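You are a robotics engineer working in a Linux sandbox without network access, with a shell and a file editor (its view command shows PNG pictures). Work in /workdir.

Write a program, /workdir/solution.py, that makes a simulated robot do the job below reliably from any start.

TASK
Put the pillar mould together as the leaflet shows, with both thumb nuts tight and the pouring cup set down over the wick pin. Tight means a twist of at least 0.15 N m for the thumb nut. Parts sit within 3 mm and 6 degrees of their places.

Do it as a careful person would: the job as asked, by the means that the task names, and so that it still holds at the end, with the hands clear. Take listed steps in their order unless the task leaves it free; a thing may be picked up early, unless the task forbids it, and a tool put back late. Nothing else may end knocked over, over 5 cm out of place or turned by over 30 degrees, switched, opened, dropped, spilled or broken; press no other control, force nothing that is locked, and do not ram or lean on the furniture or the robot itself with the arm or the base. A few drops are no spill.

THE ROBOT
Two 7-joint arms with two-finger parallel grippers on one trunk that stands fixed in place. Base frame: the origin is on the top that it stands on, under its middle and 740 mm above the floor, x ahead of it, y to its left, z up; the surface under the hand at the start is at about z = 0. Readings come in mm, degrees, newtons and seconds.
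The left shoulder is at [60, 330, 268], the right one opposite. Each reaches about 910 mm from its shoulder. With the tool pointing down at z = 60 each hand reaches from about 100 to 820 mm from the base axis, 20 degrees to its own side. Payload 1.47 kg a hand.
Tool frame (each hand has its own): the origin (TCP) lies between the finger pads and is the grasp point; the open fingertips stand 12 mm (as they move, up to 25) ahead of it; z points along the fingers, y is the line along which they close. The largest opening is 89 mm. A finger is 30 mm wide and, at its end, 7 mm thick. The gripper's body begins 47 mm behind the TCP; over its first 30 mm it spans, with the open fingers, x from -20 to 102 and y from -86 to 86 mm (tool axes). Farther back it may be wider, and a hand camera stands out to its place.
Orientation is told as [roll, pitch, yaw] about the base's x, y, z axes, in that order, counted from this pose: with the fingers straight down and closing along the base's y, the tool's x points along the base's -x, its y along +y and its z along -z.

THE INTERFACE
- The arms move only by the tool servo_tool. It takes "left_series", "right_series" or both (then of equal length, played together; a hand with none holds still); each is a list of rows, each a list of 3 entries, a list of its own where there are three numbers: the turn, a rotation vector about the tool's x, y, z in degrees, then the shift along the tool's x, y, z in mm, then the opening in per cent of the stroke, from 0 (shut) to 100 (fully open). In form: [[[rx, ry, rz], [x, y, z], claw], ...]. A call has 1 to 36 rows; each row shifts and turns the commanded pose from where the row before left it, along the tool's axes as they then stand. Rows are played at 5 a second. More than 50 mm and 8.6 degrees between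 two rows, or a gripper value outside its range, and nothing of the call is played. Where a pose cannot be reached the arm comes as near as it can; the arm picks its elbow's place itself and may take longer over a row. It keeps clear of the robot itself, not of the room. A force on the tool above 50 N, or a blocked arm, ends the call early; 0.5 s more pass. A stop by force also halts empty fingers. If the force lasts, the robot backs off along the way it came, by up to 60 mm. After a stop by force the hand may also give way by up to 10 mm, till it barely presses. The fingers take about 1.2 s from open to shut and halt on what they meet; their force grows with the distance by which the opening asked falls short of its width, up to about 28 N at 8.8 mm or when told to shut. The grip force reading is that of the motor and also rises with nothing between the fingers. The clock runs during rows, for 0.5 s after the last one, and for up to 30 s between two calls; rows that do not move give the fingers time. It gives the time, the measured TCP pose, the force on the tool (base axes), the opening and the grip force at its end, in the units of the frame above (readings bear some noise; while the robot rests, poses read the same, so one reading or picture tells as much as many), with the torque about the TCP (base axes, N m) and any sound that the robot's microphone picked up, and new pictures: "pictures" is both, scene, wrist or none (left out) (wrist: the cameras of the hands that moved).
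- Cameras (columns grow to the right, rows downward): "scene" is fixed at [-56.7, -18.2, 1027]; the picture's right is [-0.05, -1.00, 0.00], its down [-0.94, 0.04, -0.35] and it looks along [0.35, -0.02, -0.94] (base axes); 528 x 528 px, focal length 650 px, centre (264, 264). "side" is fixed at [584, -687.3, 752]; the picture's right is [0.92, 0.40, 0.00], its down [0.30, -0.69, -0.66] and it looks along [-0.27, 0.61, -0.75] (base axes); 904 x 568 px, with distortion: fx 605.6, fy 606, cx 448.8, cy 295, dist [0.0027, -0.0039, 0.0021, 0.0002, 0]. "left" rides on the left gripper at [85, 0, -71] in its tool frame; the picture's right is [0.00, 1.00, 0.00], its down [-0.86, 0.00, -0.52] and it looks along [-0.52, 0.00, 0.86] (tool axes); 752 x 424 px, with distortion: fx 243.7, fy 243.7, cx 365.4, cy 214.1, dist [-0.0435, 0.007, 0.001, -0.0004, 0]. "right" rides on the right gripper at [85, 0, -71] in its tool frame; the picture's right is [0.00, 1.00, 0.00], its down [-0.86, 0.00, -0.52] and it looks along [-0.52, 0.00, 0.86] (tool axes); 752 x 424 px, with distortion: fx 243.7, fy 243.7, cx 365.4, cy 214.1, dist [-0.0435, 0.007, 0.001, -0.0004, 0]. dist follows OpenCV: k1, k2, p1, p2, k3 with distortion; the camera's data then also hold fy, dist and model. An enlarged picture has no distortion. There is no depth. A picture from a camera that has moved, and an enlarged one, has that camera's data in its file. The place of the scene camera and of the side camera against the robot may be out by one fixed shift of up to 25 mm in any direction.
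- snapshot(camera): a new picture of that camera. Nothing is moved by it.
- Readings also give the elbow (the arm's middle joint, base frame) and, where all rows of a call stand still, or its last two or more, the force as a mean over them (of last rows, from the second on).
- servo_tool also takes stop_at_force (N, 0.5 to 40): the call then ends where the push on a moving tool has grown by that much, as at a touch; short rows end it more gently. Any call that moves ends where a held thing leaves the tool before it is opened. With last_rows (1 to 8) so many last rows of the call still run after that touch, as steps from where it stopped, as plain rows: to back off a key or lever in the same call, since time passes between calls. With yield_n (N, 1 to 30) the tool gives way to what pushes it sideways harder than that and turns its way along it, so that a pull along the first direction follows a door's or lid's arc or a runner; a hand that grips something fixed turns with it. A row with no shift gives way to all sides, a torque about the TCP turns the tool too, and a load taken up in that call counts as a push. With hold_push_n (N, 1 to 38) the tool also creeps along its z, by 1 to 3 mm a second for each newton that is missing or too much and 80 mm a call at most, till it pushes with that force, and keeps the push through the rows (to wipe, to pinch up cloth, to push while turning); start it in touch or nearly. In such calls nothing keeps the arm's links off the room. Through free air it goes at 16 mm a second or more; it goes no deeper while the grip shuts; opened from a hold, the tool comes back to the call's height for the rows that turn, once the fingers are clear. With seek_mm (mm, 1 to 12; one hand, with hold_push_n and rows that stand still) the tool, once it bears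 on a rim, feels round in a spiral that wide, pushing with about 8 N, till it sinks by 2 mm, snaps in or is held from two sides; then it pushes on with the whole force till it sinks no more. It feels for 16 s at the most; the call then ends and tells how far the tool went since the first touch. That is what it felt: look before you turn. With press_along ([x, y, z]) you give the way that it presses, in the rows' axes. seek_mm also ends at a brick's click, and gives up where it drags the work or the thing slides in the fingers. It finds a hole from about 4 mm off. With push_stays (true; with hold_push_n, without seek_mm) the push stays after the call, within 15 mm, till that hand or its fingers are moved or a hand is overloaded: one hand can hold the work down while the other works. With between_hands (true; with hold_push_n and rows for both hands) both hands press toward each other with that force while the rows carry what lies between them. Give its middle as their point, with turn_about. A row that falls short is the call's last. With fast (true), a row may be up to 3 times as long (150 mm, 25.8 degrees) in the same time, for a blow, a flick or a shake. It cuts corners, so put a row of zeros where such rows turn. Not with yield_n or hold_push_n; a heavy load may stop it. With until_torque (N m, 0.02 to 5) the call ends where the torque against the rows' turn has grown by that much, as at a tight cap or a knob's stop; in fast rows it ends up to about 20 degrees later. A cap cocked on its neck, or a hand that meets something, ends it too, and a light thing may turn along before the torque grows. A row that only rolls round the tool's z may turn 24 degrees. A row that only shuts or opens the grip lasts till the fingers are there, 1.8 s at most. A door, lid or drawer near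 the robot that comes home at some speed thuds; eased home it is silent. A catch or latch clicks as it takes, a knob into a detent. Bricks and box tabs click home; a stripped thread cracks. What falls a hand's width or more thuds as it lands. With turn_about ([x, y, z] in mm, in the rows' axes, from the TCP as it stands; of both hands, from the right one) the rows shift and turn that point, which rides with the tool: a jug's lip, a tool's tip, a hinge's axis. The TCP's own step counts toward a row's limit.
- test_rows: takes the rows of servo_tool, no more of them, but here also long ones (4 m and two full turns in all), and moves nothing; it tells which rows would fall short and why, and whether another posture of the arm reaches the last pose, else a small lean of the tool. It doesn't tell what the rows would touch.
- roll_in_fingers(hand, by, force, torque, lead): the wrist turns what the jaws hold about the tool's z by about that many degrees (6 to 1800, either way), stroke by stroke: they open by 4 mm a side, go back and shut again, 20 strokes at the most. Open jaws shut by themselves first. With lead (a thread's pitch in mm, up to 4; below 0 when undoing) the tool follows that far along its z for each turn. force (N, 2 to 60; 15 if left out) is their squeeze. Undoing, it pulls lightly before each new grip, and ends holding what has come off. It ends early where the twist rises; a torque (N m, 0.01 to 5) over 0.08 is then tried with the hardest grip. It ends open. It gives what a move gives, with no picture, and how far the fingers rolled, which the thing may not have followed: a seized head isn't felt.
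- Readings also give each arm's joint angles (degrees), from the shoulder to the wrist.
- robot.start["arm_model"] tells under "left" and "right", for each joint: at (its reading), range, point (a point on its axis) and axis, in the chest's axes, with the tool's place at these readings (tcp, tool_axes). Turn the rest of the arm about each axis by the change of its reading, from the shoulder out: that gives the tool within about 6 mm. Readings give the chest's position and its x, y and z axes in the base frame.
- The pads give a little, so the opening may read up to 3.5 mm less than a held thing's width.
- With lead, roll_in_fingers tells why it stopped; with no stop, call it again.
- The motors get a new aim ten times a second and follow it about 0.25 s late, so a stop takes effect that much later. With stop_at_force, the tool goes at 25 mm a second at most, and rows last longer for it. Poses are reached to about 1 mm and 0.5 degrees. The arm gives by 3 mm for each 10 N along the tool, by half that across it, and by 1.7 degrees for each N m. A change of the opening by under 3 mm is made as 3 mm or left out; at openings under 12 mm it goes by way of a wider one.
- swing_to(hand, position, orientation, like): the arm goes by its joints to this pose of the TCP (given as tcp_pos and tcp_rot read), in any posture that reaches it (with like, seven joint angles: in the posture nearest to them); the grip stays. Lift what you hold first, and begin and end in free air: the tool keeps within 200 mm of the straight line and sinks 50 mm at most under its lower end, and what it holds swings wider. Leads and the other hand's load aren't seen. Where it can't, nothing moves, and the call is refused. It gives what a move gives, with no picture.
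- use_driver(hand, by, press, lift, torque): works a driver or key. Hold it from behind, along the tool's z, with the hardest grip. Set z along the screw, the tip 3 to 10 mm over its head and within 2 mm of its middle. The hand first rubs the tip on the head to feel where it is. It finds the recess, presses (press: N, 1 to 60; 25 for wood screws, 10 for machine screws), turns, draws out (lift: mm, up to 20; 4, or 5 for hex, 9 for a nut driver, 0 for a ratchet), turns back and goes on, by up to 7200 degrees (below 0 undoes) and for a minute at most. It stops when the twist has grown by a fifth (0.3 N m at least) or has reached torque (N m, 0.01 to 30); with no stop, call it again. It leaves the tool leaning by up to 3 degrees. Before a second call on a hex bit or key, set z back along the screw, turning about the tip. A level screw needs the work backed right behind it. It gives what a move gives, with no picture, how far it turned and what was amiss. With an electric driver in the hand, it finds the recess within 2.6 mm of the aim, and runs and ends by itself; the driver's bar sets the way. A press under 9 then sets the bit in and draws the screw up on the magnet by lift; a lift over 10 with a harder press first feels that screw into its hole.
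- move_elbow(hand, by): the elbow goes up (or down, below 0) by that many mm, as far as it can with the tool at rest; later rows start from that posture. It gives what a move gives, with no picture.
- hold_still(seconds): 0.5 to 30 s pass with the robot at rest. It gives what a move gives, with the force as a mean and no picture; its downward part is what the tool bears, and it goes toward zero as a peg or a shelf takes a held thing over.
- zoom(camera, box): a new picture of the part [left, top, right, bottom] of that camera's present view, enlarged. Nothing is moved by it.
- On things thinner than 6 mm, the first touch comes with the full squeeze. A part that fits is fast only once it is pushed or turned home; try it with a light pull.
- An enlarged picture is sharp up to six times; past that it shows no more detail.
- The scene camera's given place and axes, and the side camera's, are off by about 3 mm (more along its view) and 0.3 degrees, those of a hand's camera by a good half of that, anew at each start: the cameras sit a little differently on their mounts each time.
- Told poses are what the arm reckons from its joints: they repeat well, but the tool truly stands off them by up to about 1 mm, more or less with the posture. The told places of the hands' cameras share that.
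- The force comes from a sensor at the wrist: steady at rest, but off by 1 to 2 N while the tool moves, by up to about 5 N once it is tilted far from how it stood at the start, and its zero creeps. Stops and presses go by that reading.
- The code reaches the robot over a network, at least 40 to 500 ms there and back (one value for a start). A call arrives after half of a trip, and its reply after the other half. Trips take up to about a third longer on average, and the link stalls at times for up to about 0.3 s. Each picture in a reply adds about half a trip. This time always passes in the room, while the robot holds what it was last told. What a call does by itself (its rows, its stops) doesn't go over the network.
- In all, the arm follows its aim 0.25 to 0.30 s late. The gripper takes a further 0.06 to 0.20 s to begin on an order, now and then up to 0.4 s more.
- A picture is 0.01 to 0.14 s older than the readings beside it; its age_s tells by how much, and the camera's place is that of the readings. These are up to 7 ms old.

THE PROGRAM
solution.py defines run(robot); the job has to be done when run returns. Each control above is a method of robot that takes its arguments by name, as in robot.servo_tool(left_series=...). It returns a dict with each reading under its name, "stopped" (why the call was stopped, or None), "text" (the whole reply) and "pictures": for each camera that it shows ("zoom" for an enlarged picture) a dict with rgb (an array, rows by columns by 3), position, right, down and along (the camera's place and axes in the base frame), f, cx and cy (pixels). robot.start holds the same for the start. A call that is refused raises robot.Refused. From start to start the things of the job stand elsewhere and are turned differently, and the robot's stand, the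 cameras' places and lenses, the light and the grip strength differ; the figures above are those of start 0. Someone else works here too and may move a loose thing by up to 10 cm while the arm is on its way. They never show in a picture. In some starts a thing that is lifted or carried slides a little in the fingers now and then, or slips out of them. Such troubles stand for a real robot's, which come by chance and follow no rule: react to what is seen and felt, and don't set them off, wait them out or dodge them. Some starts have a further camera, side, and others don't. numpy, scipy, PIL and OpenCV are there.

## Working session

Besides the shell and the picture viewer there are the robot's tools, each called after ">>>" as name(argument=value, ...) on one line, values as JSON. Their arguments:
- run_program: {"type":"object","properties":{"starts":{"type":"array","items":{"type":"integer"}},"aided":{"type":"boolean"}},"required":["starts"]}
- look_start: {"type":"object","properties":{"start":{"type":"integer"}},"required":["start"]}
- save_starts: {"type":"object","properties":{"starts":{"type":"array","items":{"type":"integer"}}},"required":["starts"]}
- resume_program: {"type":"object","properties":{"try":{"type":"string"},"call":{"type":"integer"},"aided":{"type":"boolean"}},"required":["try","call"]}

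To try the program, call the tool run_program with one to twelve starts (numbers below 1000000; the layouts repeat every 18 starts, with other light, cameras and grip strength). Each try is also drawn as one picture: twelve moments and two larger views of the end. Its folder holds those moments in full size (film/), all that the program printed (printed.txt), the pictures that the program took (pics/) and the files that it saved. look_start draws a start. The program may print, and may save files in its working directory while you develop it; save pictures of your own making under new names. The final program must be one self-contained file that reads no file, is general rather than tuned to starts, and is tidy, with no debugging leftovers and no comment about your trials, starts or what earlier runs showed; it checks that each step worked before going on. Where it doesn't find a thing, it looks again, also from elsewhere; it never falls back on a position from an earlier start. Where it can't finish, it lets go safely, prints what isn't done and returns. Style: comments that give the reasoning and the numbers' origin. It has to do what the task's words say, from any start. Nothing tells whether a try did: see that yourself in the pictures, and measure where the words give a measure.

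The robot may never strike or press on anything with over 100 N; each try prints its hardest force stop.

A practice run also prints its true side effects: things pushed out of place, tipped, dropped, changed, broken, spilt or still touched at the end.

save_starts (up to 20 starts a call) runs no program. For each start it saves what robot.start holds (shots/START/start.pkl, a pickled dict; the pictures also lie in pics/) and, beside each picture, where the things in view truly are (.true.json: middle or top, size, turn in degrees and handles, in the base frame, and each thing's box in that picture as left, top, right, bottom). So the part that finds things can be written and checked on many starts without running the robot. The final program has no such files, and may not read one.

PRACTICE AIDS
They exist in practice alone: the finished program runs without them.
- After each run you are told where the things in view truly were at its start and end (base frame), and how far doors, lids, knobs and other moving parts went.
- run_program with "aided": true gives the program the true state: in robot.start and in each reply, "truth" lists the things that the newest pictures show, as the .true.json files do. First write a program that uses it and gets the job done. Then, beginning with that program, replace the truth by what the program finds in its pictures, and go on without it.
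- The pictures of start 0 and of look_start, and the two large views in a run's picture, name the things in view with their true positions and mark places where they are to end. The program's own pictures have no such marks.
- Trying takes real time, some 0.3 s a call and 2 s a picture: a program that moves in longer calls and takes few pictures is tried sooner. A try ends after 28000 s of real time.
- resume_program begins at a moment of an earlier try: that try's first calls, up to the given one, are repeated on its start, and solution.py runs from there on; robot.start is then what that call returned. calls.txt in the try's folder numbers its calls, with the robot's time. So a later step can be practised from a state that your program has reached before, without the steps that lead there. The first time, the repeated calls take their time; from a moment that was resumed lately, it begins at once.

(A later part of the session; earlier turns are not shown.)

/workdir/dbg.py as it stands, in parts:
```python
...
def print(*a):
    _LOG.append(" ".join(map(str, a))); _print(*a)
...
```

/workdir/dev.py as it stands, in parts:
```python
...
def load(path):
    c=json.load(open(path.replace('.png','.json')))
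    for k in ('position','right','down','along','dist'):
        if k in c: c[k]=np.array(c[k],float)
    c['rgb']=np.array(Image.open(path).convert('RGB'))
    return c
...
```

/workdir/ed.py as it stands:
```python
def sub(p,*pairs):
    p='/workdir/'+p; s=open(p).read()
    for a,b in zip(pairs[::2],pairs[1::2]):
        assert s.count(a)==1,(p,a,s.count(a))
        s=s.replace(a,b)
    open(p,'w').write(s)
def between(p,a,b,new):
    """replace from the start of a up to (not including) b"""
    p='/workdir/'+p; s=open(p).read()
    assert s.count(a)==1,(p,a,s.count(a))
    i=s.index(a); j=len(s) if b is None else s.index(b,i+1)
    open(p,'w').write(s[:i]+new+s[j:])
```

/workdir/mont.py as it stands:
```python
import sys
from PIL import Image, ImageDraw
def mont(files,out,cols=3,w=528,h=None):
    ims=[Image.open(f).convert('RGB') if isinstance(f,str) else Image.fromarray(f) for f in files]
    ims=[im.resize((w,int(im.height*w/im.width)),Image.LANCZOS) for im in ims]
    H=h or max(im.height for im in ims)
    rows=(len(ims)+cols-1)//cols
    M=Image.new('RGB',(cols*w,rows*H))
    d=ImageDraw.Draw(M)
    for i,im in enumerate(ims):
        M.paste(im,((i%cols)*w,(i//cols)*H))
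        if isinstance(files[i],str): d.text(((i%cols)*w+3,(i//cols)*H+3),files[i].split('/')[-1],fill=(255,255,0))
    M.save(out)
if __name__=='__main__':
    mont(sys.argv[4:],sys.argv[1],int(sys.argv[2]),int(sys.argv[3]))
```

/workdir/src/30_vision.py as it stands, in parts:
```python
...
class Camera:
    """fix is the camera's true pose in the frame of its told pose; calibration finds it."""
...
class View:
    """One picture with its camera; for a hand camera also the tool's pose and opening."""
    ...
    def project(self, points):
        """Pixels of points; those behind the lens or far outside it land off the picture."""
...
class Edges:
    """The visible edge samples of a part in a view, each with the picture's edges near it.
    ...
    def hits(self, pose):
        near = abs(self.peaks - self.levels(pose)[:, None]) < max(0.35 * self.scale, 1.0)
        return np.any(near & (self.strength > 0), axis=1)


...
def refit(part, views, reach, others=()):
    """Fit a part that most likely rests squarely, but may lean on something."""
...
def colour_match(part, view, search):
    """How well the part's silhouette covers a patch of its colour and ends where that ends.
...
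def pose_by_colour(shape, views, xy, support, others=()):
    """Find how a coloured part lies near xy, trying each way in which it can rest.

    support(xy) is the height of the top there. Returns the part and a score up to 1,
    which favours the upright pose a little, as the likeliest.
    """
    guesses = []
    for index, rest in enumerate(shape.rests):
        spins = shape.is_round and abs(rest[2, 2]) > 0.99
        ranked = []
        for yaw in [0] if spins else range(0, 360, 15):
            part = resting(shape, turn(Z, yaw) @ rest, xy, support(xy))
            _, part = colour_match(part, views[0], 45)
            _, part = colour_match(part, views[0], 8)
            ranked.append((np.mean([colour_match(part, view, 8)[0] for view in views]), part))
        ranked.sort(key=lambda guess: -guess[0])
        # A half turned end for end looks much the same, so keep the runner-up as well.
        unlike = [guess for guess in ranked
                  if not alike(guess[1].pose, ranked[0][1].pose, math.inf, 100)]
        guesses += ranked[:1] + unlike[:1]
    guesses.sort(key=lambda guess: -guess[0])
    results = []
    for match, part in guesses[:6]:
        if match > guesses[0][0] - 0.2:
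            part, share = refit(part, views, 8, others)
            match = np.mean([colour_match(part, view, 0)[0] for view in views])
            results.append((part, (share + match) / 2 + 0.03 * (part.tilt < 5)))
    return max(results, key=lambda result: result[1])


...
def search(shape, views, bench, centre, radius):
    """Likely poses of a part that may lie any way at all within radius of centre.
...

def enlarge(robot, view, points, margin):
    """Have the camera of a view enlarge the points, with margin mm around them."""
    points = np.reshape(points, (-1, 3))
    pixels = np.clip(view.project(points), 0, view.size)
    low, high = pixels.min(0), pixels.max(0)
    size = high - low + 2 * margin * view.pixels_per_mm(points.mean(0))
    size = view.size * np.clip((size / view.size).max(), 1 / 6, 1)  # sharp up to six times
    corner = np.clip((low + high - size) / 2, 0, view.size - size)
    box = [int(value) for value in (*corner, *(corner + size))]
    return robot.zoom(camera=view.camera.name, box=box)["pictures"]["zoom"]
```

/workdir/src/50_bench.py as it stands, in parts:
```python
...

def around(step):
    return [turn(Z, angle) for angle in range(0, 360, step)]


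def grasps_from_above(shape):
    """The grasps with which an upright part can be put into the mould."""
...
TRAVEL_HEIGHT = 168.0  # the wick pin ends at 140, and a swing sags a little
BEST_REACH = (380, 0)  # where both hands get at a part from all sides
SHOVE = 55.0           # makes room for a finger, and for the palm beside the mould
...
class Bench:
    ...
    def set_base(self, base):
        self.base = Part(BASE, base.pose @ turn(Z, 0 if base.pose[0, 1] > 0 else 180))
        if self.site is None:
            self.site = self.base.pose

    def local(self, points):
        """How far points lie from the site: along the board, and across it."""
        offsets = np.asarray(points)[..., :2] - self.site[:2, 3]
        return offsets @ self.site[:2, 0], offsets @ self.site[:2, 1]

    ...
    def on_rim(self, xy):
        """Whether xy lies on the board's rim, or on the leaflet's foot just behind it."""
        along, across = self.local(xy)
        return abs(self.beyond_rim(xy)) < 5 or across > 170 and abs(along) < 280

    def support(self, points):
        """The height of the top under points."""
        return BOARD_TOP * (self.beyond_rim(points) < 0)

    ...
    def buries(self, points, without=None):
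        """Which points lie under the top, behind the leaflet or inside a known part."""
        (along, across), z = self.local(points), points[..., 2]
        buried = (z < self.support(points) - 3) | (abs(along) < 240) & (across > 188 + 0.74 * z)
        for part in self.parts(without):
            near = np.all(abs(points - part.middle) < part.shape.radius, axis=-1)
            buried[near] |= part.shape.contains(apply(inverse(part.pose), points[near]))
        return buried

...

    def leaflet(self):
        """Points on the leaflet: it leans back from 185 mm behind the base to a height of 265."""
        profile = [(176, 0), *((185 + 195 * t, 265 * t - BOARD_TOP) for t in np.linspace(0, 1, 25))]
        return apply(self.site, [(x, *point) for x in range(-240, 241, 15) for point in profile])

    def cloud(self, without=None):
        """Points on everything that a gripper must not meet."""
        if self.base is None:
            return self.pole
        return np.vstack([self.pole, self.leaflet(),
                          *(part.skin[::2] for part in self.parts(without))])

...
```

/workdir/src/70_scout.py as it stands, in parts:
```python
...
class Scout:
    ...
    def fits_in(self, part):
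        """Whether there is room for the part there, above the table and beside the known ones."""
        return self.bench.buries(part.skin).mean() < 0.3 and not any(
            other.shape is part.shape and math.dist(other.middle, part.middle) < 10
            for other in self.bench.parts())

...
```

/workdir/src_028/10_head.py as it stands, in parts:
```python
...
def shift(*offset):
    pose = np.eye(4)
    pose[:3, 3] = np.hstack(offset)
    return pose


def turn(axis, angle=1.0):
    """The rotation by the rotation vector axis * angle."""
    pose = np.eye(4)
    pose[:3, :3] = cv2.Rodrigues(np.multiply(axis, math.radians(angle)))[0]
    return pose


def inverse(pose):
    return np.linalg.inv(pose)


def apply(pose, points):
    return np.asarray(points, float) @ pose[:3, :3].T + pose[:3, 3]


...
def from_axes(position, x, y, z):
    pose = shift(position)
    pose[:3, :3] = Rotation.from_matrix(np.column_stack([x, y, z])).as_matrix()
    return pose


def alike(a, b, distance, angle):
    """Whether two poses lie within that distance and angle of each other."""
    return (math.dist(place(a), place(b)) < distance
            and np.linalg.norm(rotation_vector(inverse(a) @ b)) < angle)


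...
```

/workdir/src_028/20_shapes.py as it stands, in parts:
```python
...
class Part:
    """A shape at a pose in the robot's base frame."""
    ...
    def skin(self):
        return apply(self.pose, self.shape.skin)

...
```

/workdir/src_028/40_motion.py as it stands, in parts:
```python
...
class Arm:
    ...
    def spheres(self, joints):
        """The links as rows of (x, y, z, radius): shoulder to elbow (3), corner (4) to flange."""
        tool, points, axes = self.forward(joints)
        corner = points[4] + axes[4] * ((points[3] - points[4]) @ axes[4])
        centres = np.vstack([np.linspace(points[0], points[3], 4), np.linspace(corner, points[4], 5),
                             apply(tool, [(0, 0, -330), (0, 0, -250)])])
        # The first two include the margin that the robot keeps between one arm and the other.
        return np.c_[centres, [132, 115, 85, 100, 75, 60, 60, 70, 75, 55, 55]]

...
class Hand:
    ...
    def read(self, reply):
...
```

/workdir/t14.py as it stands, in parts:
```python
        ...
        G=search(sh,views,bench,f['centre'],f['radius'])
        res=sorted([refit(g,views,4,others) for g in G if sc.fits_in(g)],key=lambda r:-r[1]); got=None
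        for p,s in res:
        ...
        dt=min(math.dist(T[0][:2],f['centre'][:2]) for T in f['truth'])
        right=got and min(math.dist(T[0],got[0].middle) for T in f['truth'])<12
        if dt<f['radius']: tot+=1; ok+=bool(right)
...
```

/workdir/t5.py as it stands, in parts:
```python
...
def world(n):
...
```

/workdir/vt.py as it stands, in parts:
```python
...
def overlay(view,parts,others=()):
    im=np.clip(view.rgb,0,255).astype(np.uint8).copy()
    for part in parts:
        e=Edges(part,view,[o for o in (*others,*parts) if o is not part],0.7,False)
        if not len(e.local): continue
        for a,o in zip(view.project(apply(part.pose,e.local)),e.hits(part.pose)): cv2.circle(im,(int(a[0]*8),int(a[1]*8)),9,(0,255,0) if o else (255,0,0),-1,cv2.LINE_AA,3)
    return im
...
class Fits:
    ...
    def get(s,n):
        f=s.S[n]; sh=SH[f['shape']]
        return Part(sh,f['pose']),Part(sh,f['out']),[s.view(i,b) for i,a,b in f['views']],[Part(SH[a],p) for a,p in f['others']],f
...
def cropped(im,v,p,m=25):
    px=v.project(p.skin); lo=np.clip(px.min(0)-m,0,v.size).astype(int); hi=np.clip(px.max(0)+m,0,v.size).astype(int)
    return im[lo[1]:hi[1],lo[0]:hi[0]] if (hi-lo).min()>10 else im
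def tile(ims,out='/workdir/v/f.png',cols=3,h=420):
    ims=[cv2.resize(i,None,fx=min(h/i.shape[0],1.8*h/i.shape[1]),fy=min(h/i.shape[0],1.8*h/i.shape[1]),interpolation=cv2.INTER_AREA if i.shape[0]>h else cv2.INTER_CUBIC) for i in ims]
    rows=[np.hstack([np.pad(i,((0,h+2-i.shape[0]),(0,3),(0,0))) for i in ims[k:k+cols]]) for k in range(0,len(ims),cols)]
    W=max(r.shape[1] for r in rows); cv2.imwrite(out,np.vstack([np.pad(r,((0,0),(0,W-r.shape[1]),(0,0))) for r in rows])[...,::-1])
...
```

>>> resume_program(try="029_start33", call=1)

```text
start 33: the program ran to its end; ended at 12 s after 6 calls; force stops 0; side effects: none; picture: runs/031_start33/film.png
truly, at the start (base frame, mm): wick pin middle [363.0, 230.0, 75.0], turned -90.0 degrees; mould half middle [182.0, -72.0, 49.0], turned -128.0 degrees; mould half middle [149.0, 13.0, 17.0], turned -15.0 degrees; clamp collar middle [248.0, -140.0, 21.0], turned -90.0 degrees; top plate middle [353.0, -140.0, 21.0], turned -90.0 degrees; pouring cup middle [425.0, 397.0, 25.0], turned 158.0 degrees; thumb nut middle [436.0, -7.0, 16.0], turned 72.0 degrees; thumb nut middle [467.0, -246.0, 16.0], turned -60.0 degrees; pillar mould leaflet middle [590.0, 80.0, 133.0], turned -90.0 degrees; mould base middle [313.0, 80.0, 70.0], turned -90.0 degrees; grey work board middle [323.0, 80.0, 17.0], turned -90.0 degrees
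truly, at the end (base frame, mm): wick pin middle [363.0, 230.0, 75.0], turned -90.0 degrees; mould half middle [182.0, -72.0, 49.0], turned -128.0 degrees; mould half middle [149.0, 13.0, 17.0], turned -15.0 degrees; clamp collar middle [248.0, -140.0, 21.0], turned -90.0 degrees; top plate middle [353.0, -140.0, 21.0], turned -90.0 degrees; pouring cup middle [425.0, 397.0, 25.0], turned 158.0 degrees; thumb nut middle [436.0, -7.0, 16.0], turned 72.0 degrees; thumb nut middle [467.0, -246.0, 16.0], turned -60.0 degrees; pillar mould leaflet middle [590.0, 80.0, 133.0], turned -90.0 degrees; mould base middle [313.0, 80.0, 70.0], turned -90.0 degrees; grey work board middle [323.0, 80.0, 17.0], turned -90.0 degrees
```

```bash
cd /workdir && python3 - <<'E'
exec(open('/workdir/t5.py').read().split("if __name__")[0])
ims=[]; B=(313,80)
for i in (0,1):
    p=pickle.load(open(f'runs/031_start33/own_{i}.pkl','rb')); v=View(p,Camera('r'))
    im=cv2.resize(p['rgb'],None,fx=2,fy=2,interpolation=cv2.INTER_CUBIC)
    for top,col in ((125,(255,0,0)),(150,(0,255,0)),(175,(0,0,255))):
        P=np.array([(B[0]+183+top*t,B[1]+y,265*t) for y in (-210,210) for t in np.linspace(0,1,14)]+[(B[0]+183+top,B[1]+y,265) for y in range(-210,211,30)])
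        for q in v.project(P): cv2.circle(im,tuple((2*q+.5).astype(int).tolist()),3,col,-1)
    q=2*v.project(P); lo=np.clip(q.min(0)-50,0,None).astype(int); hi=(q.max(0)+50).astype(int); ims.append(im[lo[1]:hi[1],lo[0]:hi[0]])
tile(ims,cols=2,h=440)
E
```

```text
(no output)
```

View /workdir/v/f.png

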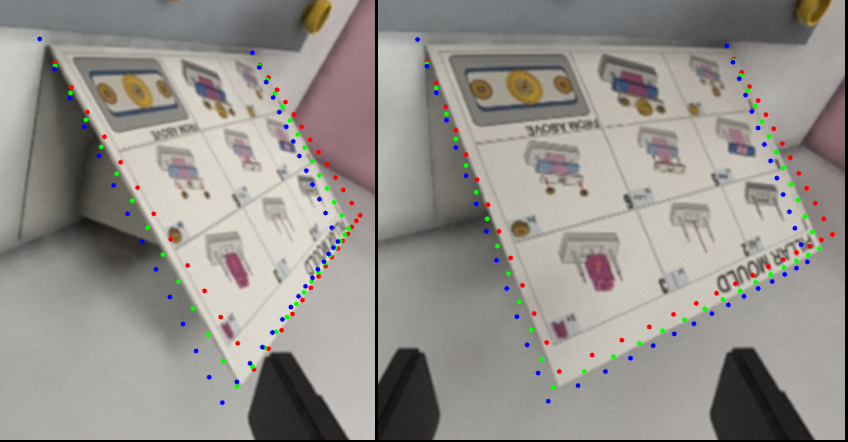

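```bash
cd /workdir && cat > e.py <<'E'
from ed import *
between('src/50_bench.py','    def leaflet(self):','    def cloud(self','''    def leaflet(self):
        """Points on the leaflet, which is 420 wide and may stand 40 to either side."""
        return apply(self.site, [(x, LEAFLET_FOOT + LEAFLET_SLOPE * z, z - BOARD_TOP)
                                 for x in range(-250, 251, 10) for z in np.linspace(0, 265, 25)])

''')
sub('src/50_bench.py',
'''        buried = (z < self.support(points) - 3) | (abs(along) < 240) & (across > 188 + 0.74 * z)
''','''        behind = (abs(along) < 210) & (across > LEAFLET_FOOT + 15 + LEAFLET_SLOPE * z)
        buried = behind | (z < self.support(points) - 3)
''',
'''BEST_REACH = (380, 0) ''','''LEAFLET_FOOT = 183.0   # it leans back from at least this far behind the base's middle,
LEAFLET_SLOPE = 0.555  # by so much for each mm of its height
BEST_REACH = (380, 0) ''',
'''or on the leaflet's foot just behind it.''','''or on the strip between it and the leaflet.''')
sub('src/40_motion.py','''                             apply(tool, [(0, 0, -330), (0, 0, -250)])])''','''                             apply(tool, [(0, 0, -320), (0, 0, -250), (0, 0, -180)])])''',
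'70, 75, 55, 55]]','70, 75, 62, 62, 55]]')
E
python3 e.py; grep -n "spheres(" src/*.py; (python3 t5.py 0 1 2 3 4 5 6 7 8 > o1.txt 2>&1 & python3 t5.py 9 10 11 12 13 14 15 16 17 > o2.txt 2>&1; wait); cat o1.txt o2.txt | grep -v "^start" | cut -c1-200
```

```text
src/40_motion.py:59:        spheres = self.spheres(joints)
src/40_motion.py:66:    def spheres(self, joints):
src/50_bench.py:289:        spheres = hand.arm.spheres(joints)[2:]
src/50_bench.py:290:        others = hand.other.arm.spheres(other_joints)
src/50_bench.py:312:            if not (abs(hand.arm.spheres(joints)[3, 1]) < Arm.ELBOW_SPREAD + 10
   stage mould half mid [224. 248.  49.] yaw 103.00 tilt 0.00 axis [0. 0. 1.]: w22 c0.0 r at [228. 231.  78.] lean 0 x103 -> r at [280.  15.  78.] lean 0 x180 tilt 0 cpu 1.5
   stage thumb nut mid [ 540.   -253.     10.79] yaw 96.00 tilt 55.00 axis [0.81 0.09 0.57]: w25.4 c2.1 r at [ 546. -252.   35.] lean 10 x6 -> r at [ 443. -151.   38.] lean 45 x90 tilt 0 cpu 3.3
  second thumb nut cost 3.1 gc 0.0 r at [ 443. -135.   36.] lean 0 x150 -> r at [363.  86. 149.] lean 0 x150 cpu 3.8
   stage mould half mid [252. 414.  49.] yaw -14.00 tilt 0.00 axis [0. 0. 1.]: w22 c0.1 l at [271. 409.  78.] lean 15 x166 -> l at [447. 109.  78.] lean 15 x-135 tilt 0 cpu 1.9
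   stage mould half mid [250. 321.  49.] yaw -33.00 tilt 0.00 axis [0. 0. 1.]: w22 c0.1 r at [266. 310.  78.] lean 15 x147 -> r at [ 483. -246.   78.] lean 15 x-90 tilt 0 cpu 1.6
   stage mould half mid [159. 262.  11.] yaw 56.00 tilt 90.00 axis [ 0.83 -0.56  0.  ]: w50 c4.3 r at [191. 240.  27.] lean 45 x146 -> r at [263.  21.  87.] lean 45 x90 tilt 0 cpu 1.0
   stage mould half mid [240. 387.  49.] yaw -125.00 tilt 0.00 axis [0. 0. 1.]: w22 c0.1 l at [251. 403.  78.] lean 15 x55 -> l at [277.  -9.  78.] lean 15 x-45 tilt 0 cpu 2.9
   stage mould half mid [257. 357.  49.] yaw 119.00 tilt 0.00 axis [0. 0. 1.]: w50 c0.1 l at [258. 358.  77.] lean 15 x29 -> l at [484. 134.  77.] lean 15 x-45 tilt 0 cpu 2.8
   stage mould half mid [234.  50.  20.] yaw 162.00 tilt 90.00 axis [0.31 0.95 0.  ]: w50 c4.3 l at [246.  87.  36.] lean 45 x-108 -> l at [495. 387.  87.] lean 45 x45 tilt 0 cpu 1.1
   stage mould half mid [193. 333.  49.] yaw -169.00 tilt 0.00 axis [0. 0. 1.]: w22 c0.6 l at [214. 337.  77.] lean 30 x11 -> l at [433.  84.  77.] lean 30 x-90 tilt 0 cpu 2.8
  first mould half cost 3.5 gc 0.0 l at [427. 105.  89.] lean 0 x-0 -> l at [330.  30. 107.] lean 0 x-180 cpu 3.2
   stage mould half mid [204. 236.  49.] yaw 120.00 tilt 0.00 axis [0. 0. 1.]: w22 c0.0 r at [212. 221.  78.] lean 0 x-60 -> r at [ 450. -315.   78.] lean 0 x-0 tilt 0 cpu 1.1
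   stage mould half mid [185. 273.  49.] yaw -46.00 tilt 0.00 axis [0. 0. 1.]: w22 c0.1 r at [198. 259.  78.] lean 15 x-46 -> r at [ 433. -156.   78.] lean 15 x90 tilt 0 cpu 1.1
   stage mould half mid [149.  13.  11.] yaw -15.00 tilt 90.00 axis [-0.26 -0.97  0.  ]: w56 c3.0 r at [154.  32.  33.] lean 0 x75 -> r at [199.  19.  42.] lean 0 x135 tilt 90 cpu 0.9
   stage mould half mid [213.   5.  20.] yaw 45.00 tilt 90.00 axis [ 0.71 -0.71  0.  ]: w56 c3.6 r at [207.  11.  39.] lean 30 x-45 -> r at [414. -85.  40.] lean 60 x-0 tilt 0 cpu 3.8
  second mould half cost 5.7 gc 0.0 r at [427. -85.  89.] lean 0 x-0 -> r at [296.  80. 107.] lean 0 x-0 cpu 3.9
```

```bash
cd /workdir && ./L 29_31 . 150 | grep -B7 -A0 "touched something"; ./L 29_31 "NOTED.*thumb" 170 | tail -2; echo; ./L 29_32 . 150 | grep -B12 -m1 "is not where it was" | cut -c1-170; ./L 29_32 "NOTED.*cup" 170 | head -8; echo;  ./L 29_31 "cup" 170 | sed -n '/DROP/,$p' | head -30
```

```text
#433 test_rows every row is in reach
#434 t718 set_opening<pick R (513.9,-170.5,192.4) (-0.1,-0.1,149.9) F(-0.2,-0.1,-0.1) Tz0.01 w35.6
#435 t724 feel<pick R (514.3,-170.2,58.9) (-0.1,-0.1,149.9) F(-0.1,-0.1,-0.1) Tz0.0 w35.6 stop=4
   fit106 review<confirm thumb nut (513.98,-170.47,16.03) yaw 0.06 tilt 0.15 share 0.91 moved (-0.1,-0.2,-0.8) (-0.0,0.1,0.0)
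#438 t726 move<pick R (514.4,-170.2,58.2) (-0.1,-0.1,149.9) F(-0.2,-0.1,-0.1) Tz0.01 w35.6
#439 t726 feel<pick R (514.2,-170.2,55.7) (-0.1,-0.1,149.9) F(-0.2,0.0,-0.2) Tz0.02 w35.6 stop=4
#440 t728 feel<pick R (514.5,-170.6,42.1) (-0.3,0.3,149.9) F(-0.3,0.1,-0.3) Tz0.01 w35.6 stop=4 TOUCH
Setback while trying to fit the second thumb nut: the fingers touched something beside the thumb nut.
   NOTED recognise<survey thumb nut (531.01,-375.21,18.14) yaw -0.01 tilt 0.10 truth [([514.0, -170.0, 16.0], -23.0, 0), ([531.0, -376.0, 16.0], 132.0, 0)]
   NOTED recognise<survey thumb nut (514.14,-170.20,16.17) yaw 0.07 tilt 0.02 truth [([514.0, -170.0, 16.0], -23.0, 0), ([363.0, -176.0, 122.0], 85.0, 0)]

   fit225 examine<doubt pouring cup (367.00,306.11,31.36) yaw 118.91 tilt 89.87 share 0.35 moved (-1.6,1.4,0.6) (-0.1,0.1,0.2)
   fit226 examine<doubt pouring cup (366.96,305.46,32.41) yaw 34.45 tilt 115.97 share 0.42 moved (-1.7,0.7,1.6) (4.3,-10.9,3.6)
   fit227 examine<doubt pouring cup (361.73,307.78,37.91) yaw -139.60 tilt 139.51 share 0.44 moved (-0.1,-0.1,3.8) (4.7,3.7,-2.5)
   fit228 examine<doubt pouring cup (365.40,307.85,32.18) yaw 157.91 tilt 89.87 share 0.35 moved (0.5,-0.3,1.6) (-0.1,0.1,1.6)
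   fit229 examine<doubt pouring cup (363.75,306.30,29.91) yaw 81.14 tilt 115.42 share 0.43 moved (-1.2,-1.9,-0.7) (4.9,-3.3,2.8)
   fit230 examine<doubt pouring cup (365.05,304.96,36.64) yaw 54.75 tilt 141.27 share 0.40 moved (-1.4,-0.4,-0.3) (-0.5,-2.1,1.4)
   fit231 examine<doubt pouring cup (358.23,304.68,36.07) yaw -147.91 tilt 137.07 share 0.43 moved (1.4,0.9,1.9) (-0.7,8.4,-4.2)
   fit232 examine<doubt pouring cup (366.09,303.14,34.14) yaw -126.37 tilt 138.57 share 0.41 moved (0.2,2.9,1.6) (-3.7,0.1,3.3)
   fit233 examine<doubt pouring cup (367.23,302.77,31.30) yaw 81.09 tilt 89.89 share 0.35 moved (-0.6,-1.1,-0.4) (0.0,0.1,-0.2)
   fit234 examine<doubt pouring cup (367.35,302.49,30.17) yaw 75.58 tilt 80.38 share 0.41 moved (-0.5,-1.4,-1.5) (0.6,5.2,-2.7)
   fit235 examine<doubt pouring cup (364.12,306.87,29.99) yaw -6.59 tilt 90.10 share 0.42 moved (2.2,-1.2,0.9) (0.1,-0.0,5.8)
   fit236 examine<doubt pouring cup (363.98,307.66,30.26) yaw 63.07 tilt 84.17 share 0.36 moved (2.0,-0.4,1.1) (4.5,0.1,4.5)
Setback while trying to fit the pouring cup: the pouring cup is not where it was.
   NOTED glimpse<find_coloured pouring cup (372.97,392.31,24.66) yaw -0.00 tilt 0.20 truth [([374.0, 393.0, 25.0], -141.0, 0)]
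   NOTED recognise<survey pouring cup (373.15,392.24,24.81) yaw -0.00 tilt 0.25 truth [([374.0, 393.0, 25.0], -141.0, 0)]
   NOTED recognise<survey pouring cup (373.18,392.12,24.75) yaw 0.01 tilt 0.24 truth [([374.0, 393.0, 25.0], -141.0, 0)]
   NOTED glimpse<find_coloured pouring cup (361.70,302.15,24.71) yaw -0.00 tilt 0.13 truth [([362.0, 303.0, 25.0], -146.0, 0)]

DROP pouring cup at [ 362. -137.  218.]
   fit152 inspect<fit_part pouring cup (362.89,-121.33,122.73) yaw -59.89 tilt 2.63 share 0.32 moved (-0.4,-0.9,-0.8) (-1.3,2.3,-0.0)
   fit153 inspect<fit_part pouring cup (362.92,-120.83,122.06) yaw -59.89 tilt 0.93 share 0.23 moved (-0.4,-0.4,-1.4) (0.2,0.9,-0.0)
   fit154 inspect<fit_part pouring cup (362.91,-120.88,122.12) yaw -59.89 tilt 1.30 share 0.23 moved (-0.4,-0.4,-1.4) (0.1,1.3,0.0)
Setback while trying to fit the pouring cup: the pouring cup is not on its seat.
   fit157 by_colour [ 159.7  -113.08] pouring cup (149.74,-109.71,13.64) yaw 0.03 tilt 179.85 score 0.86
   NOTED glimpse<find_coloured pouring cup (149.74,-109.71,13.64) yaw 0.03 tilt 179.85 truth [([152.0, -110.0, 16.0], 36.0, 180)]
   STAGING pouring cup (149.74,-109.71,13.64) yaw 0.03 tilt 179.85 -> left w46 c4.3 pouring cup (462.53,224.94,31.95) yaw -60.00 tilt 90.00 cpu 5
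   fit182 review<confirm pouring cup (151.07,-110.52,15.52) yaw 0.02 tilt 179.89 share 0.92 moved (1.3,-0.8,1.9) (-0.1,-0.1,-0.0)
   fit183 review<confirm pouring cup (151.36,-110.50,14.96) yaw 0.01 tilt 179.83 share 0.93 moved (0.3,0.0,-0.6) (-0.1,0.1,-0.0)
   STAGING pouring cup (462.53,224.94,31.95) yaw -60.00 tilt 90.00 -> left w46 c1.3 pouring cup (462.53,224.94,24.50) yaw 0.00 tilt 0.00 cpu 3
   fit185 review<confirm pouring cup (465.86,232.27,31.95) yaw -58.76 tilt 89.92 share 0.19 moved (3.3,7.3,-0.0) (-0.0,0.1,1.1)
   fit186 review<confirm pouring cup (466.37,228.92,31.24) yaw -58.12 tilt 93.42 share 0.18 moved (3.8,4.0,-0.7) (1.7,-3.0,7.8)
   fit187 SEARCH pouring cup at (463,225,40) r86 3 views 8 guesses cpu 2.3 truth [([489.0, 241.0, 25.0], -30.0, 0)]
   fit188 examine<doubt pouring cup (467.45,232.49,33.06) yaw -54.23 tilt 90.04 share 0.19 moved (1.6,0.2,1.1) (0.0,-0.0,4.7)
   fit189 examine<doubt pouring cup (467.01,233.38,35.56) yaw -46.41 tilt 86.42 share 0.19 moved (1.1,1.1,3.6) (-1.8,3.0,6.4)
   fit190 examine<doubt pouring cup (490.60,234.40,32.20) yaw -4.30 tilt 90.13 share 0.39 moved (0.5,0.6,0.8) (-0.1,0.0,-2.1)
   fit191 examine<doubt pouring cup (490.15,234.74,34.50) yaw -63.53 tilt 101.42 share 0.41 moved (0.0,1.0,3.1) (-1.6,-0.5,-3.2)
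   fit192 examine<doubt pouring cup (486.83,236.45,37.60) yaw -148.66 tilt 140.15 share 0.47 moved (-1.9,0.3,3.1) (-10.2,2.9,-3.4)
   fit193 examine<doubt pouring cup (484.11,240.07,32.35) yaw -80.07 tilt 90.11 share 0.41 moved (0.9,1.7,-1.3) (-0.0,0.1,3.0)
   fit194 examine<doubt pouring cup (484.69,238.72,34.20) yaw -146.01 tilt 120.48 share 0.40 moved (1.4,0.4,0.5) (0.1,11.6,4.7)
   fit195 examine<doubt pouring cup (492.87,240.12,39.14) yaw 122.31 tilt 152.88 share 0.35 moved (-1.1,-0.2,2.4) (0.9,-10.2,-0.2)
   fit196 examine<doubt pouring cup (494.90,244.06,35.33) yaw -51.34 tilt 89.95 share 0.41 moved (0.4,2.3,-0.3) (-0.0,0.0,0.8)
   fit197 examine<doubt pouring cup (493.21,242.39,36.69) yaw -55.16 tilt 110.40 share 0.42 moved (-1.3,0.6,1.0) (2.1,-2.3,-0.8)
   fit198 examine<doubt pouring cup (485.06,237.90,29.70) yaw -170.21 tilt 53.11 share 0.39 moved (1.7,0.4,-0.9) (6.7,-13.7,-1.4)
   fit199 examine<doubt pouring cup (494.10,236.76,30.67) yaw -53.19 tilt 60.58 share 0.35 moved (-0.7,1.2,-0.4) (6.3,7.0,2.7)
   fit200 examine<doubt pouring cup (492.83,243.20,35.49) yaw 0.27 tilt 134.74 share 0.43 moved (-1.1,-1.3,1.7) (10.9,-6.7,0.7)
Setback while trying to fit the pouring cup: the pouring cup is not where it was.
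   fit203 by_colour [491.24 241.63] pouring cup (489.88,239.18,24.63) yaw 0.00 tilt 0.14 score 0.92
   NOTED glimpse<find_coloured pouring cup (489.88,239.18,24.63) yaw 0.00 tilt 0.14 truth [([489.0, 241.0, 25.0], -30.0, 0)]
```

```bash
cd /workdir && python3 - <<'E'
import re
s=open('t14.py').read()
s=s.replace("right=got and min(math.dist(T[0],got[0].middle) for T in f['truth'])<12","right=got and min(math.dist(T[0],got[0].middle) for T in f['truth'])<(5 if sh.colour else 12)")
s=s.replace("refit(g,views,4,others)","refit(g,views,int(os.environ.get('R',4)),others)").replace("n>=5","n>=3")
open('t14.py','w').write(s)
E
(for n in cup half; do python3 t14.py $n 21 22 23 25 26 27 28 29; done > o1.txt 2>&1 &  for n in nut collar; do python3 t14.py $n 21 22 23 25 26 27 28 29; done > o2.txt 2>&1; wait); cat o1.txt o2.txt | cut -c1-170
```

```text
28_34 225 dist 33 r86 [([427.0, -157.0, 25.0], 55.0, 0)] -> None
29_31 187 dist 31 r86 [([489.0, 241.0, 25.0], -30.0, 0)] -> None
found 0/2, phantoms 0 of 5
found 4/4, phantoms 0 of 4
23_26 227 dist 7 r125 [([434.0, 56.0, 16.0], -138.0, 0), ([-570.0, 647.0, -733.0], -16.0, 180)] -> None
23_28 175 dist 4 r69 [([363.0, -27.0, 122.0], -145.0, 0), ([239.0, -27.0, 16.0], -113.0, 180)] -> None
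23_30 132 dist 1 r44 [([461.0, 31.0, 16.0], -3.0, 0), ([377.0, 19.0, 125.0], 30.0, 44)] -> None
28_34 98 dist 64 r69 [([415.0, 41.0, 16.0], 108.0, 0), ([471.0, -273.0, 16.0], 17.0, 0)] -> None
29_32 163 dist 1 r44 [([412.0, 14.0, 16.0], -101.0, 0), ([313.0, 24.0, 122.0], -129.0, 0)] -> None
found 14/19, phantoms 0 of 22
found 8/8, phantoms 0 of 8
```

```bash
cd /workdir && cat > e.py <<'E'
from ed import *
between('src/30_vision.py','''    guesses = []
    for index in np.argsort(misfits[best]):''','def enlarge(','''    middles, turns = (values[best][np.argsort(misfits[best])] for values in (middles, turns))
    guesses = unlike((Part(shape, from_axes(middle, *axes.T) @ shift(-shape.middle))
                      for middle, axes in zip(middles, turns)), 8)
    if not shape.colour:
        return guesses
    # A squat part fits into its patches of colour whichever way it is turned.
    rested = [Part(shape, shift(middles[:20].mean(0)) @ spin @ rest @ shift(-shape.middle))
              for rest in shape.rests for spin in around(20)]
    rested.sort(key=lambda part: -sum(colour_match(part, view, 8)[0] for view in views))
    return unlike(rested, 4) + guesses[:6]


def unlike(guesses, count):
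    """The first so many guesses, less those that the part's symmetry makes the same."""
    kept = []
    for guess in guesses:
        if len(kept) < count and all(cKDTree(other.skin).query(guess.skin[::7])[0].mean() > 1.5
                                     for other in kept):
            kept.append(guess)
    return kept


''')
sub('src/30_vision.py','''        unlike = [guess for guess in ranked
                  if not alike(guess[1].pose, ranked[0][1].pose, math.inf, 100)]
        guesses += ranked[:1] + unlike[:1]''','''        turned = [guess for guess in ranked
                  if not alike(guess[1].pose, ranked[0][1].pose, math.inf, 100)]
        guesses += ranked[:1] + turned[:1]''')
sub('src/50_bench.py','''def around(step):
    return [turn(Z, angle) for angle in range(0, 360, step)]


''','')
sub('src/10_head.py','''def inverse(pose):''','''def around(step):
    return [turn(Z, angle) for angle in range(0, 360, step)]


def inverse(pose):''')
sub('src/30_vision.py','shift(middles[:20].mean(0))','shift(np.median(middles[:20], 0))')
E
python3 e.py; export R=8; time (for n in cup half; do python3 t14.py $n 21 22 23 25 26 27 28 29; done > o1.txt 2>&1 &  for n in nut collar; do python3 t14.py $n 21 22 23 25 26 27 28 29; done > o2.txt 2>&1; wait); cat o1.txt o2.txt | cut -c1-190
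```

```text
found 2/2, phantoms 0 of 5
found 4/4, phantoms 0 of 4
23_26 227 dist 7 r125 [([434.0, 56.0, 16.0], -138.0, 0), ([-570.0, 647.0, -733.0], -16.0, 180)] -> None
29_32 149 dist 6 r69 [([412.0, 14.0, 16.0], -101.0, 0), ([313.0, 24.0, 122.0], -129.0, 0)] -> None
29_33 204 dist 0 r69 [([313.0, 24.0, 122.0], -48.0, 0), ([467.0, -246.0, 16.0], -60.0, 0)] -> None
found 16/19, phantoms 0 of 22
found 8/8, phantoms 0 of 8
real	3m7.632s
user	4m33.077s
sys	0m4.752s
```

```bash
cd /workdir && cat > t15.py <<'E'
exec(open('/workdir/t5.py').read().split("if __name__")[0])
job=world(0); bench=job.bench; ims=[]
for a in sys.argv[1:]:
    tag,k=a.split(':'); F=Fits(tag); a,b,views,others,f=F.get(int(k))
    bench.site=None; bench.set_base(others[0]); bench.loose=[]; bench.props=others[1:]
    print(tag,k,f['truth'])
    G=search(a.shape,views,bench,f['centre'],f['radius'])
    for g in G[:6]:
        print('  ',g.middle.round(),round(g.tilt),job.scout.fits_in(g),*[(p.middle.round().tolist(),round(p.tilt),float(round(s,2))) for p,s in (refit(g,views,r,others) for r in (4,8))])
    T=min(f['truth'],key=lambda T:math.dist(T[0][:2],f['centre'][:2])); p,s=refit(Part(a.shape,shift(T[0])@turn(X,T[2])@shift(-a.shape.middle)),views,2,others); print('   true',p.middle.round(),round(s,2))
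    ims+=[cropped(overlay(v,[p],others),v,p,12) for v in views]
tile(ims,cols=9,h=150)
E
python3 t15.py 29_32:149 29_33:204 23_26:227
```

```text
29_32 149 [([412.0, 14.0, 16.0], -101.0, 0), ([313.0, 24.0, 122.0], -129.0, 0)]
   [411.  15.  20.] 180 True ([412.0, 15.0, 21.0], 180, 0.38) ([412.0, 15.0, 20.0], 180, 0.4)
   [411.  15.  20.] 135 True ([412.0, 15.0, 25.0], 168, 0.33) ([412.0, 15.0, 25.0], 167, 0.3)
   [411.  15.  20.] 135 True ([413.0, 14.0, 26.0], 161, 0.41) ([413.0, 14.0, 26.0], 161, 0.4)
   [411.  15.  20.] 135 True ([413.0, 14.0, 26.0], 161, 0.36) ([413.0, 14.0, 26.0], 161, 0.38)
   [410.  12.  19.] 105 True ([409.0, 12.0, 18.0], 90, 0.34) ([409.0, 12.0, 19.0], 90, 0.34)
   [410.  16.  21.] 109 True ([410.0, 17.0, 19.0], 90, 0.38) ([410.0, 17.0, 19.0], 90, 0.36)
   true [412.  14.  15.] 0.71
29_33 204 [([313.0, 24.0, 122.0], -48.0, 0), ([467.0, -246.0, 16.0], -60.0, 0)]
   [ 467. -246.   19.] 135 True ([469.0, -246.0, 24.0], 164, 0.35) ([469.0, -246.0, 24.0], 162, 0.34)
   [ 467. -246.   19.] 135 True ([468.0, -247.0, 23.0], 160, 0.31) ([468.0, -247.0, 24.0], 162, 0.35)
   [ 467. -246.   19.] 135 True ([469.0, -246.0, 24.0], 171, 0.35) ([468.0, -246.0, 26.0], 160, 0.38)
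   [ 467. -246.   19.] 135 True ([466.0, -247.0, 26.0], 162, 0.37) ([466.0, -248.0, 27.0], 160, 0.35)
   [ 469. -246.   19.] 80 True ([470.0, -244.0, 19.0], 90, 0.31) ([470.0, -244.0, 19.0], 90, 0.31)
   [ 465. -245.   21.] 112 True ([466.0, -245.0, 22.0], 144, 0.31) ([466.0, -245.0, 24.0], 157, 0.34)
   true [ 467. -246.   16.] 0.67
23_26 227 [([434.0, 56.0, 16.0], -138.0, 0), ([-570.0, 647.0, -733.0], -16.0, 180)]
   [533.  29.  70.] 90 True ([534.0, 29.0, 68.0], 90, 0.49) ([535.0, 28.0, 71.0], 90, 0.46)
   [533.  29.  70.] 90 True ([531.0, 32.0, 71.0], 90, 0.47) ([531.0, 32.0, 71.0], 90, 0.47)
   [533.  29.  70.] 45 True ([537.0, 30.0, 67.0], 37, 0.47) ([537.0, 31.0, 68.0], 41, 0.47)
   [533.  29.  70.] 135 True ([536.0, 28.0, 70.0], 150, 0.51) ([536.0, 28.0, 70.0], 150, 0.54)
   [534.  28.  69.] 68 True ([535.0, 28.0, 66.0], 76, 0.52) ([533.0, 32.0, 69.0], 77, 0.57)
   [532.  31.  71.] 81 True ([530.0, 32.0, 71.0], 90, 0.52) ([530.0, 32.0, 71.0], 90, 0.54)
   true [435.  56.  16.] 0.82
```

View /workdir/v/f.png

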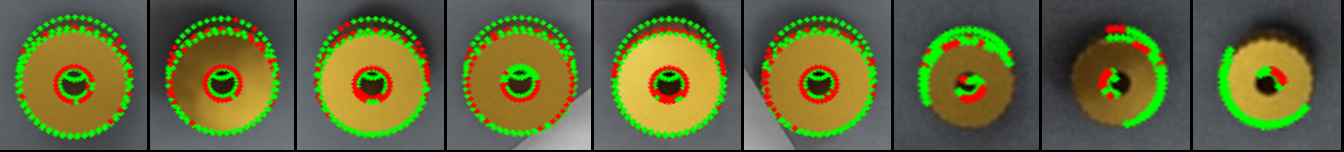

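```bash
cd /workdir && python3 - <<'E'
exec(open('/workdir/vt.py').read().split("if __name__")[0])
st=collections.defaultdict(list); shares=collections.defaultdict(list)
for d in sorted(glob.glob('runs/024_*')+glob.glob('runs/029_*')):
    F=Fits(f"{int(d[5:8])}_{d.split('start')[1]}")
    for k,f in F.S.items():
        if f['shape'] in('thumb nut','pouring cup') and f['who'] in('review<confirm','sight_load<sight','inspect<fit_part','inspect<tighten') and f['share']>0.55:
            a,b,views,others,f=F.get(k)
            if b.tilt>3: continue
            shares[f['shape'],f['who']].append(f['share'])
            for v in views:
                e=Edges(b,v,others,0.7,False)
                if not len(e.local): continue
                h=e.hits(b.pose); key=np.c_[np.hypot(*e.local[:,:2].T),e.local[:,2]].round(1)
                for kk in {tuple(x) for x in key.tolist()}:
                    m=(key==kk).all(1)
                    if m.sum()>4: st[f['shape'],f['who'][:10],kk].append((m.sum(),h[m].mean()))
for k in sorted(st): a=np.array(st[k]); print(k,len(a),a.mean(0).round(2),np.percentile(a[:,1],10).round(2))
for k in shares: print(k,np.percentile(shares[k],[0,10,50,90]).round(2))
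E
```

```text
('pouring cup', 'inspect<fi', (6.1, 8.1)) 15 [27.6   0.97] 0.94
('pouring cup', 'inspect<fi', (10.4, 8.1)) 15 [28.53  0.97] 0.93
('pouring cup', 'inspect<fi', (20.0, 31.0)) 15 [66.  1.] 1.0
('pouring cup', 'inspect<fi', (23.0, 15.0)) 15 [31.87  1.  ] 1.0
('pouring cup', 'inspect<fi', (23.0, 31.0)) 15 [73.    0.99] 0.98
('pouring cup', 'review<con', (6.1, 8.1)) 61 [30.93  0.98] 0.94
('pouring cup', 'review<con', (10.4, 8.1)) 61 [37.36  0.98] 0.93
('pouring cup', 'review<con', (20.0, 31.0)) 61 [66.    0.99] 0.98
('pouring cup', 'review<con', (23.0, 15.0)) 61 [31.84  0.99] 1.0
('pouring cup', 'review<con', (23.0, 31.0)) 61 [73.    0.98] 0.97
('pouring cup', 'sight_load', (6.1, 8.1)) 54 [16.07  0.97] 0.92
('pouring cup', 'sight_load', (10.4, 8.1)) 54 [20.78  0.96] 0.9
('pouring cup', 'sight_load', (13.3, 0.0)) 34 [6.06 0.98] 1.0
('pouring cup', 'sight_load', (20.0, 31.0)) 54 [66.  1.] 1.0
('pouring cup', 'sight_load', (23.0, 15.0)) 54 [30.31  1.  ] 1.0
('pouring cup', 'sight_load', (23.0, 31.0)) 54 [61.39  0.98] 0.95
('thumb nut', 'inspect<fi', (3.3, 13.3)) 34 [24.  1.] 1.0
('thumb nut', 'inspect<fi', (4.0, 14.0)) 34 [26.    0.98] 0.92
('thumb nut', 'inspect<fi', (11.8, 14.0)) 34 [23.85  0.95] 0.89
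('thumb nut', 'inspect<fi', (11.9, 14.0)) 34 [21.15  0.95] 0.87
('thumb nut', 'inspect<fi', (12.4, 5.3)) 28 [11.96  0.89] 0.71
('thumb nut', 'inspect<fi', (12.4, 13.4)) 34 [23.56  0.9 ] 0.81
('thumb nut', 'inspect<fi', (12.5, 5.3)) 31 [13.26  0.88] 0.71
('thumb nut', 'inspect<fi', (12.5, 13.4)) 34 [23.44  0.87] 0.78
('thumb nut', 'inspect<ti', (3.3, 13.3)) 48 [16.33  1.  ] 1.0
('thumb nut', 'inspect<ti', (4.0, 14.0)) 48 [26.    0.92] 0.85
('thumb nut', 'inspect<ti', (11.8, 14.0)) 48 [24.83  0.93] 0.86
('thumb nut', 'inspect<ti', (11.9, 14.0)) 48 [20.17  0.93] 0.83
('thumb nut', 'inspect<ti', (12.4, 5.3)) 44 [13.25  0.92] 0.82
('thumb nut', 'inspect<ti', (12.4, 13.4)) 48 [24.77  0.88] 0.77
('thumb nut', 'inspect<ti', (12.5, 5.3)) 38 [12.    0.93] 0.84
('thumb nut', 'inspect<ti', (12.5, 13.4)) 48 [22.23  0.89] 0.78
('thumb nut', 'review<con', (3.3, 0.7)) 141 [7.06 0.98] 1.0
('thumb nut', 'review<con', (3.3, 13.3)) 187 [24.    0.89] 0.79
('thumb nut', 'review<con', (4.0, 14.0)) 187 [26.    0.86] 0.65
('thumb nut', 'review<con', (11.8, 14.0)) 187 [22.07  0.9 ] 0.77
('thumb nut', 'review<con', (11.9, 14.0)) 187 [22.93  0.88] 0.72
('thumb nut', 'review<con', (12.4, 5.3)) 171 [11.6   0.84] 0.64
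('thumb nut', 'review<con', (12.4, 13.4)) 187 [22.89  0.86] 0.71
('thumb nut', 'review<con', (12.5, 5.3)) 174 [12.43  0.85] 0.67
('thumb nut', 'review<con', (12.5, 13.4)) 187 [24.11  0.85] 0.7
('thumb nut', 'sight_load', (3.3, 13.3)) 68 [23.9  1. ] 1.0
('thumb nut', 'sight_load', (4.0, 14.0)) 68 [26.  1.] 1.0
('thumb nut', 'sight_load', (11.8, 14.0)) 68 [22.87  0.99] 0.95
('thumb nut', 'sight_load', (11.9, 14.0)) 68 [22.13  0.98] 0.95
('thumb nut', 'sight_load', (12.4, 5.3)) 63 [12.05  0.91] 0.72
('thumb nut', 'sight_load', (12.4, 13.4)) 68 [21.18  0.92] 0.81
('thumb nut', 'sight_load', (12.5, 5.3)) 61 [12.07  0.91] 0.73
('thumb nut', 'sight_load', (12.5, 13.4)) 68 [21.21  0.9 ] 0.74
('thumb nut', 'review<confirm') [0.78 0.83 0.89 0.94]
('thumb nut', 'sight_load<sight') [0.84 0.93 0.96 0.98]
('thumb nut', 'inspect<fit_part') [0.84 0.89 0.92 0.96]
('thumb nut', 'inspect<tighten') [0.86 0.88 0.92 0.94]
('pouring cup', 'review<confirm') [0.88 0.98 0.99 1.  ]
('pouring cup', 'sight_load<sight') [0.95 0.97 0.99 1.  ]
('pouring cup', 'inspect<fit_part') [0.98 0.98 0.99 1.  ]
```

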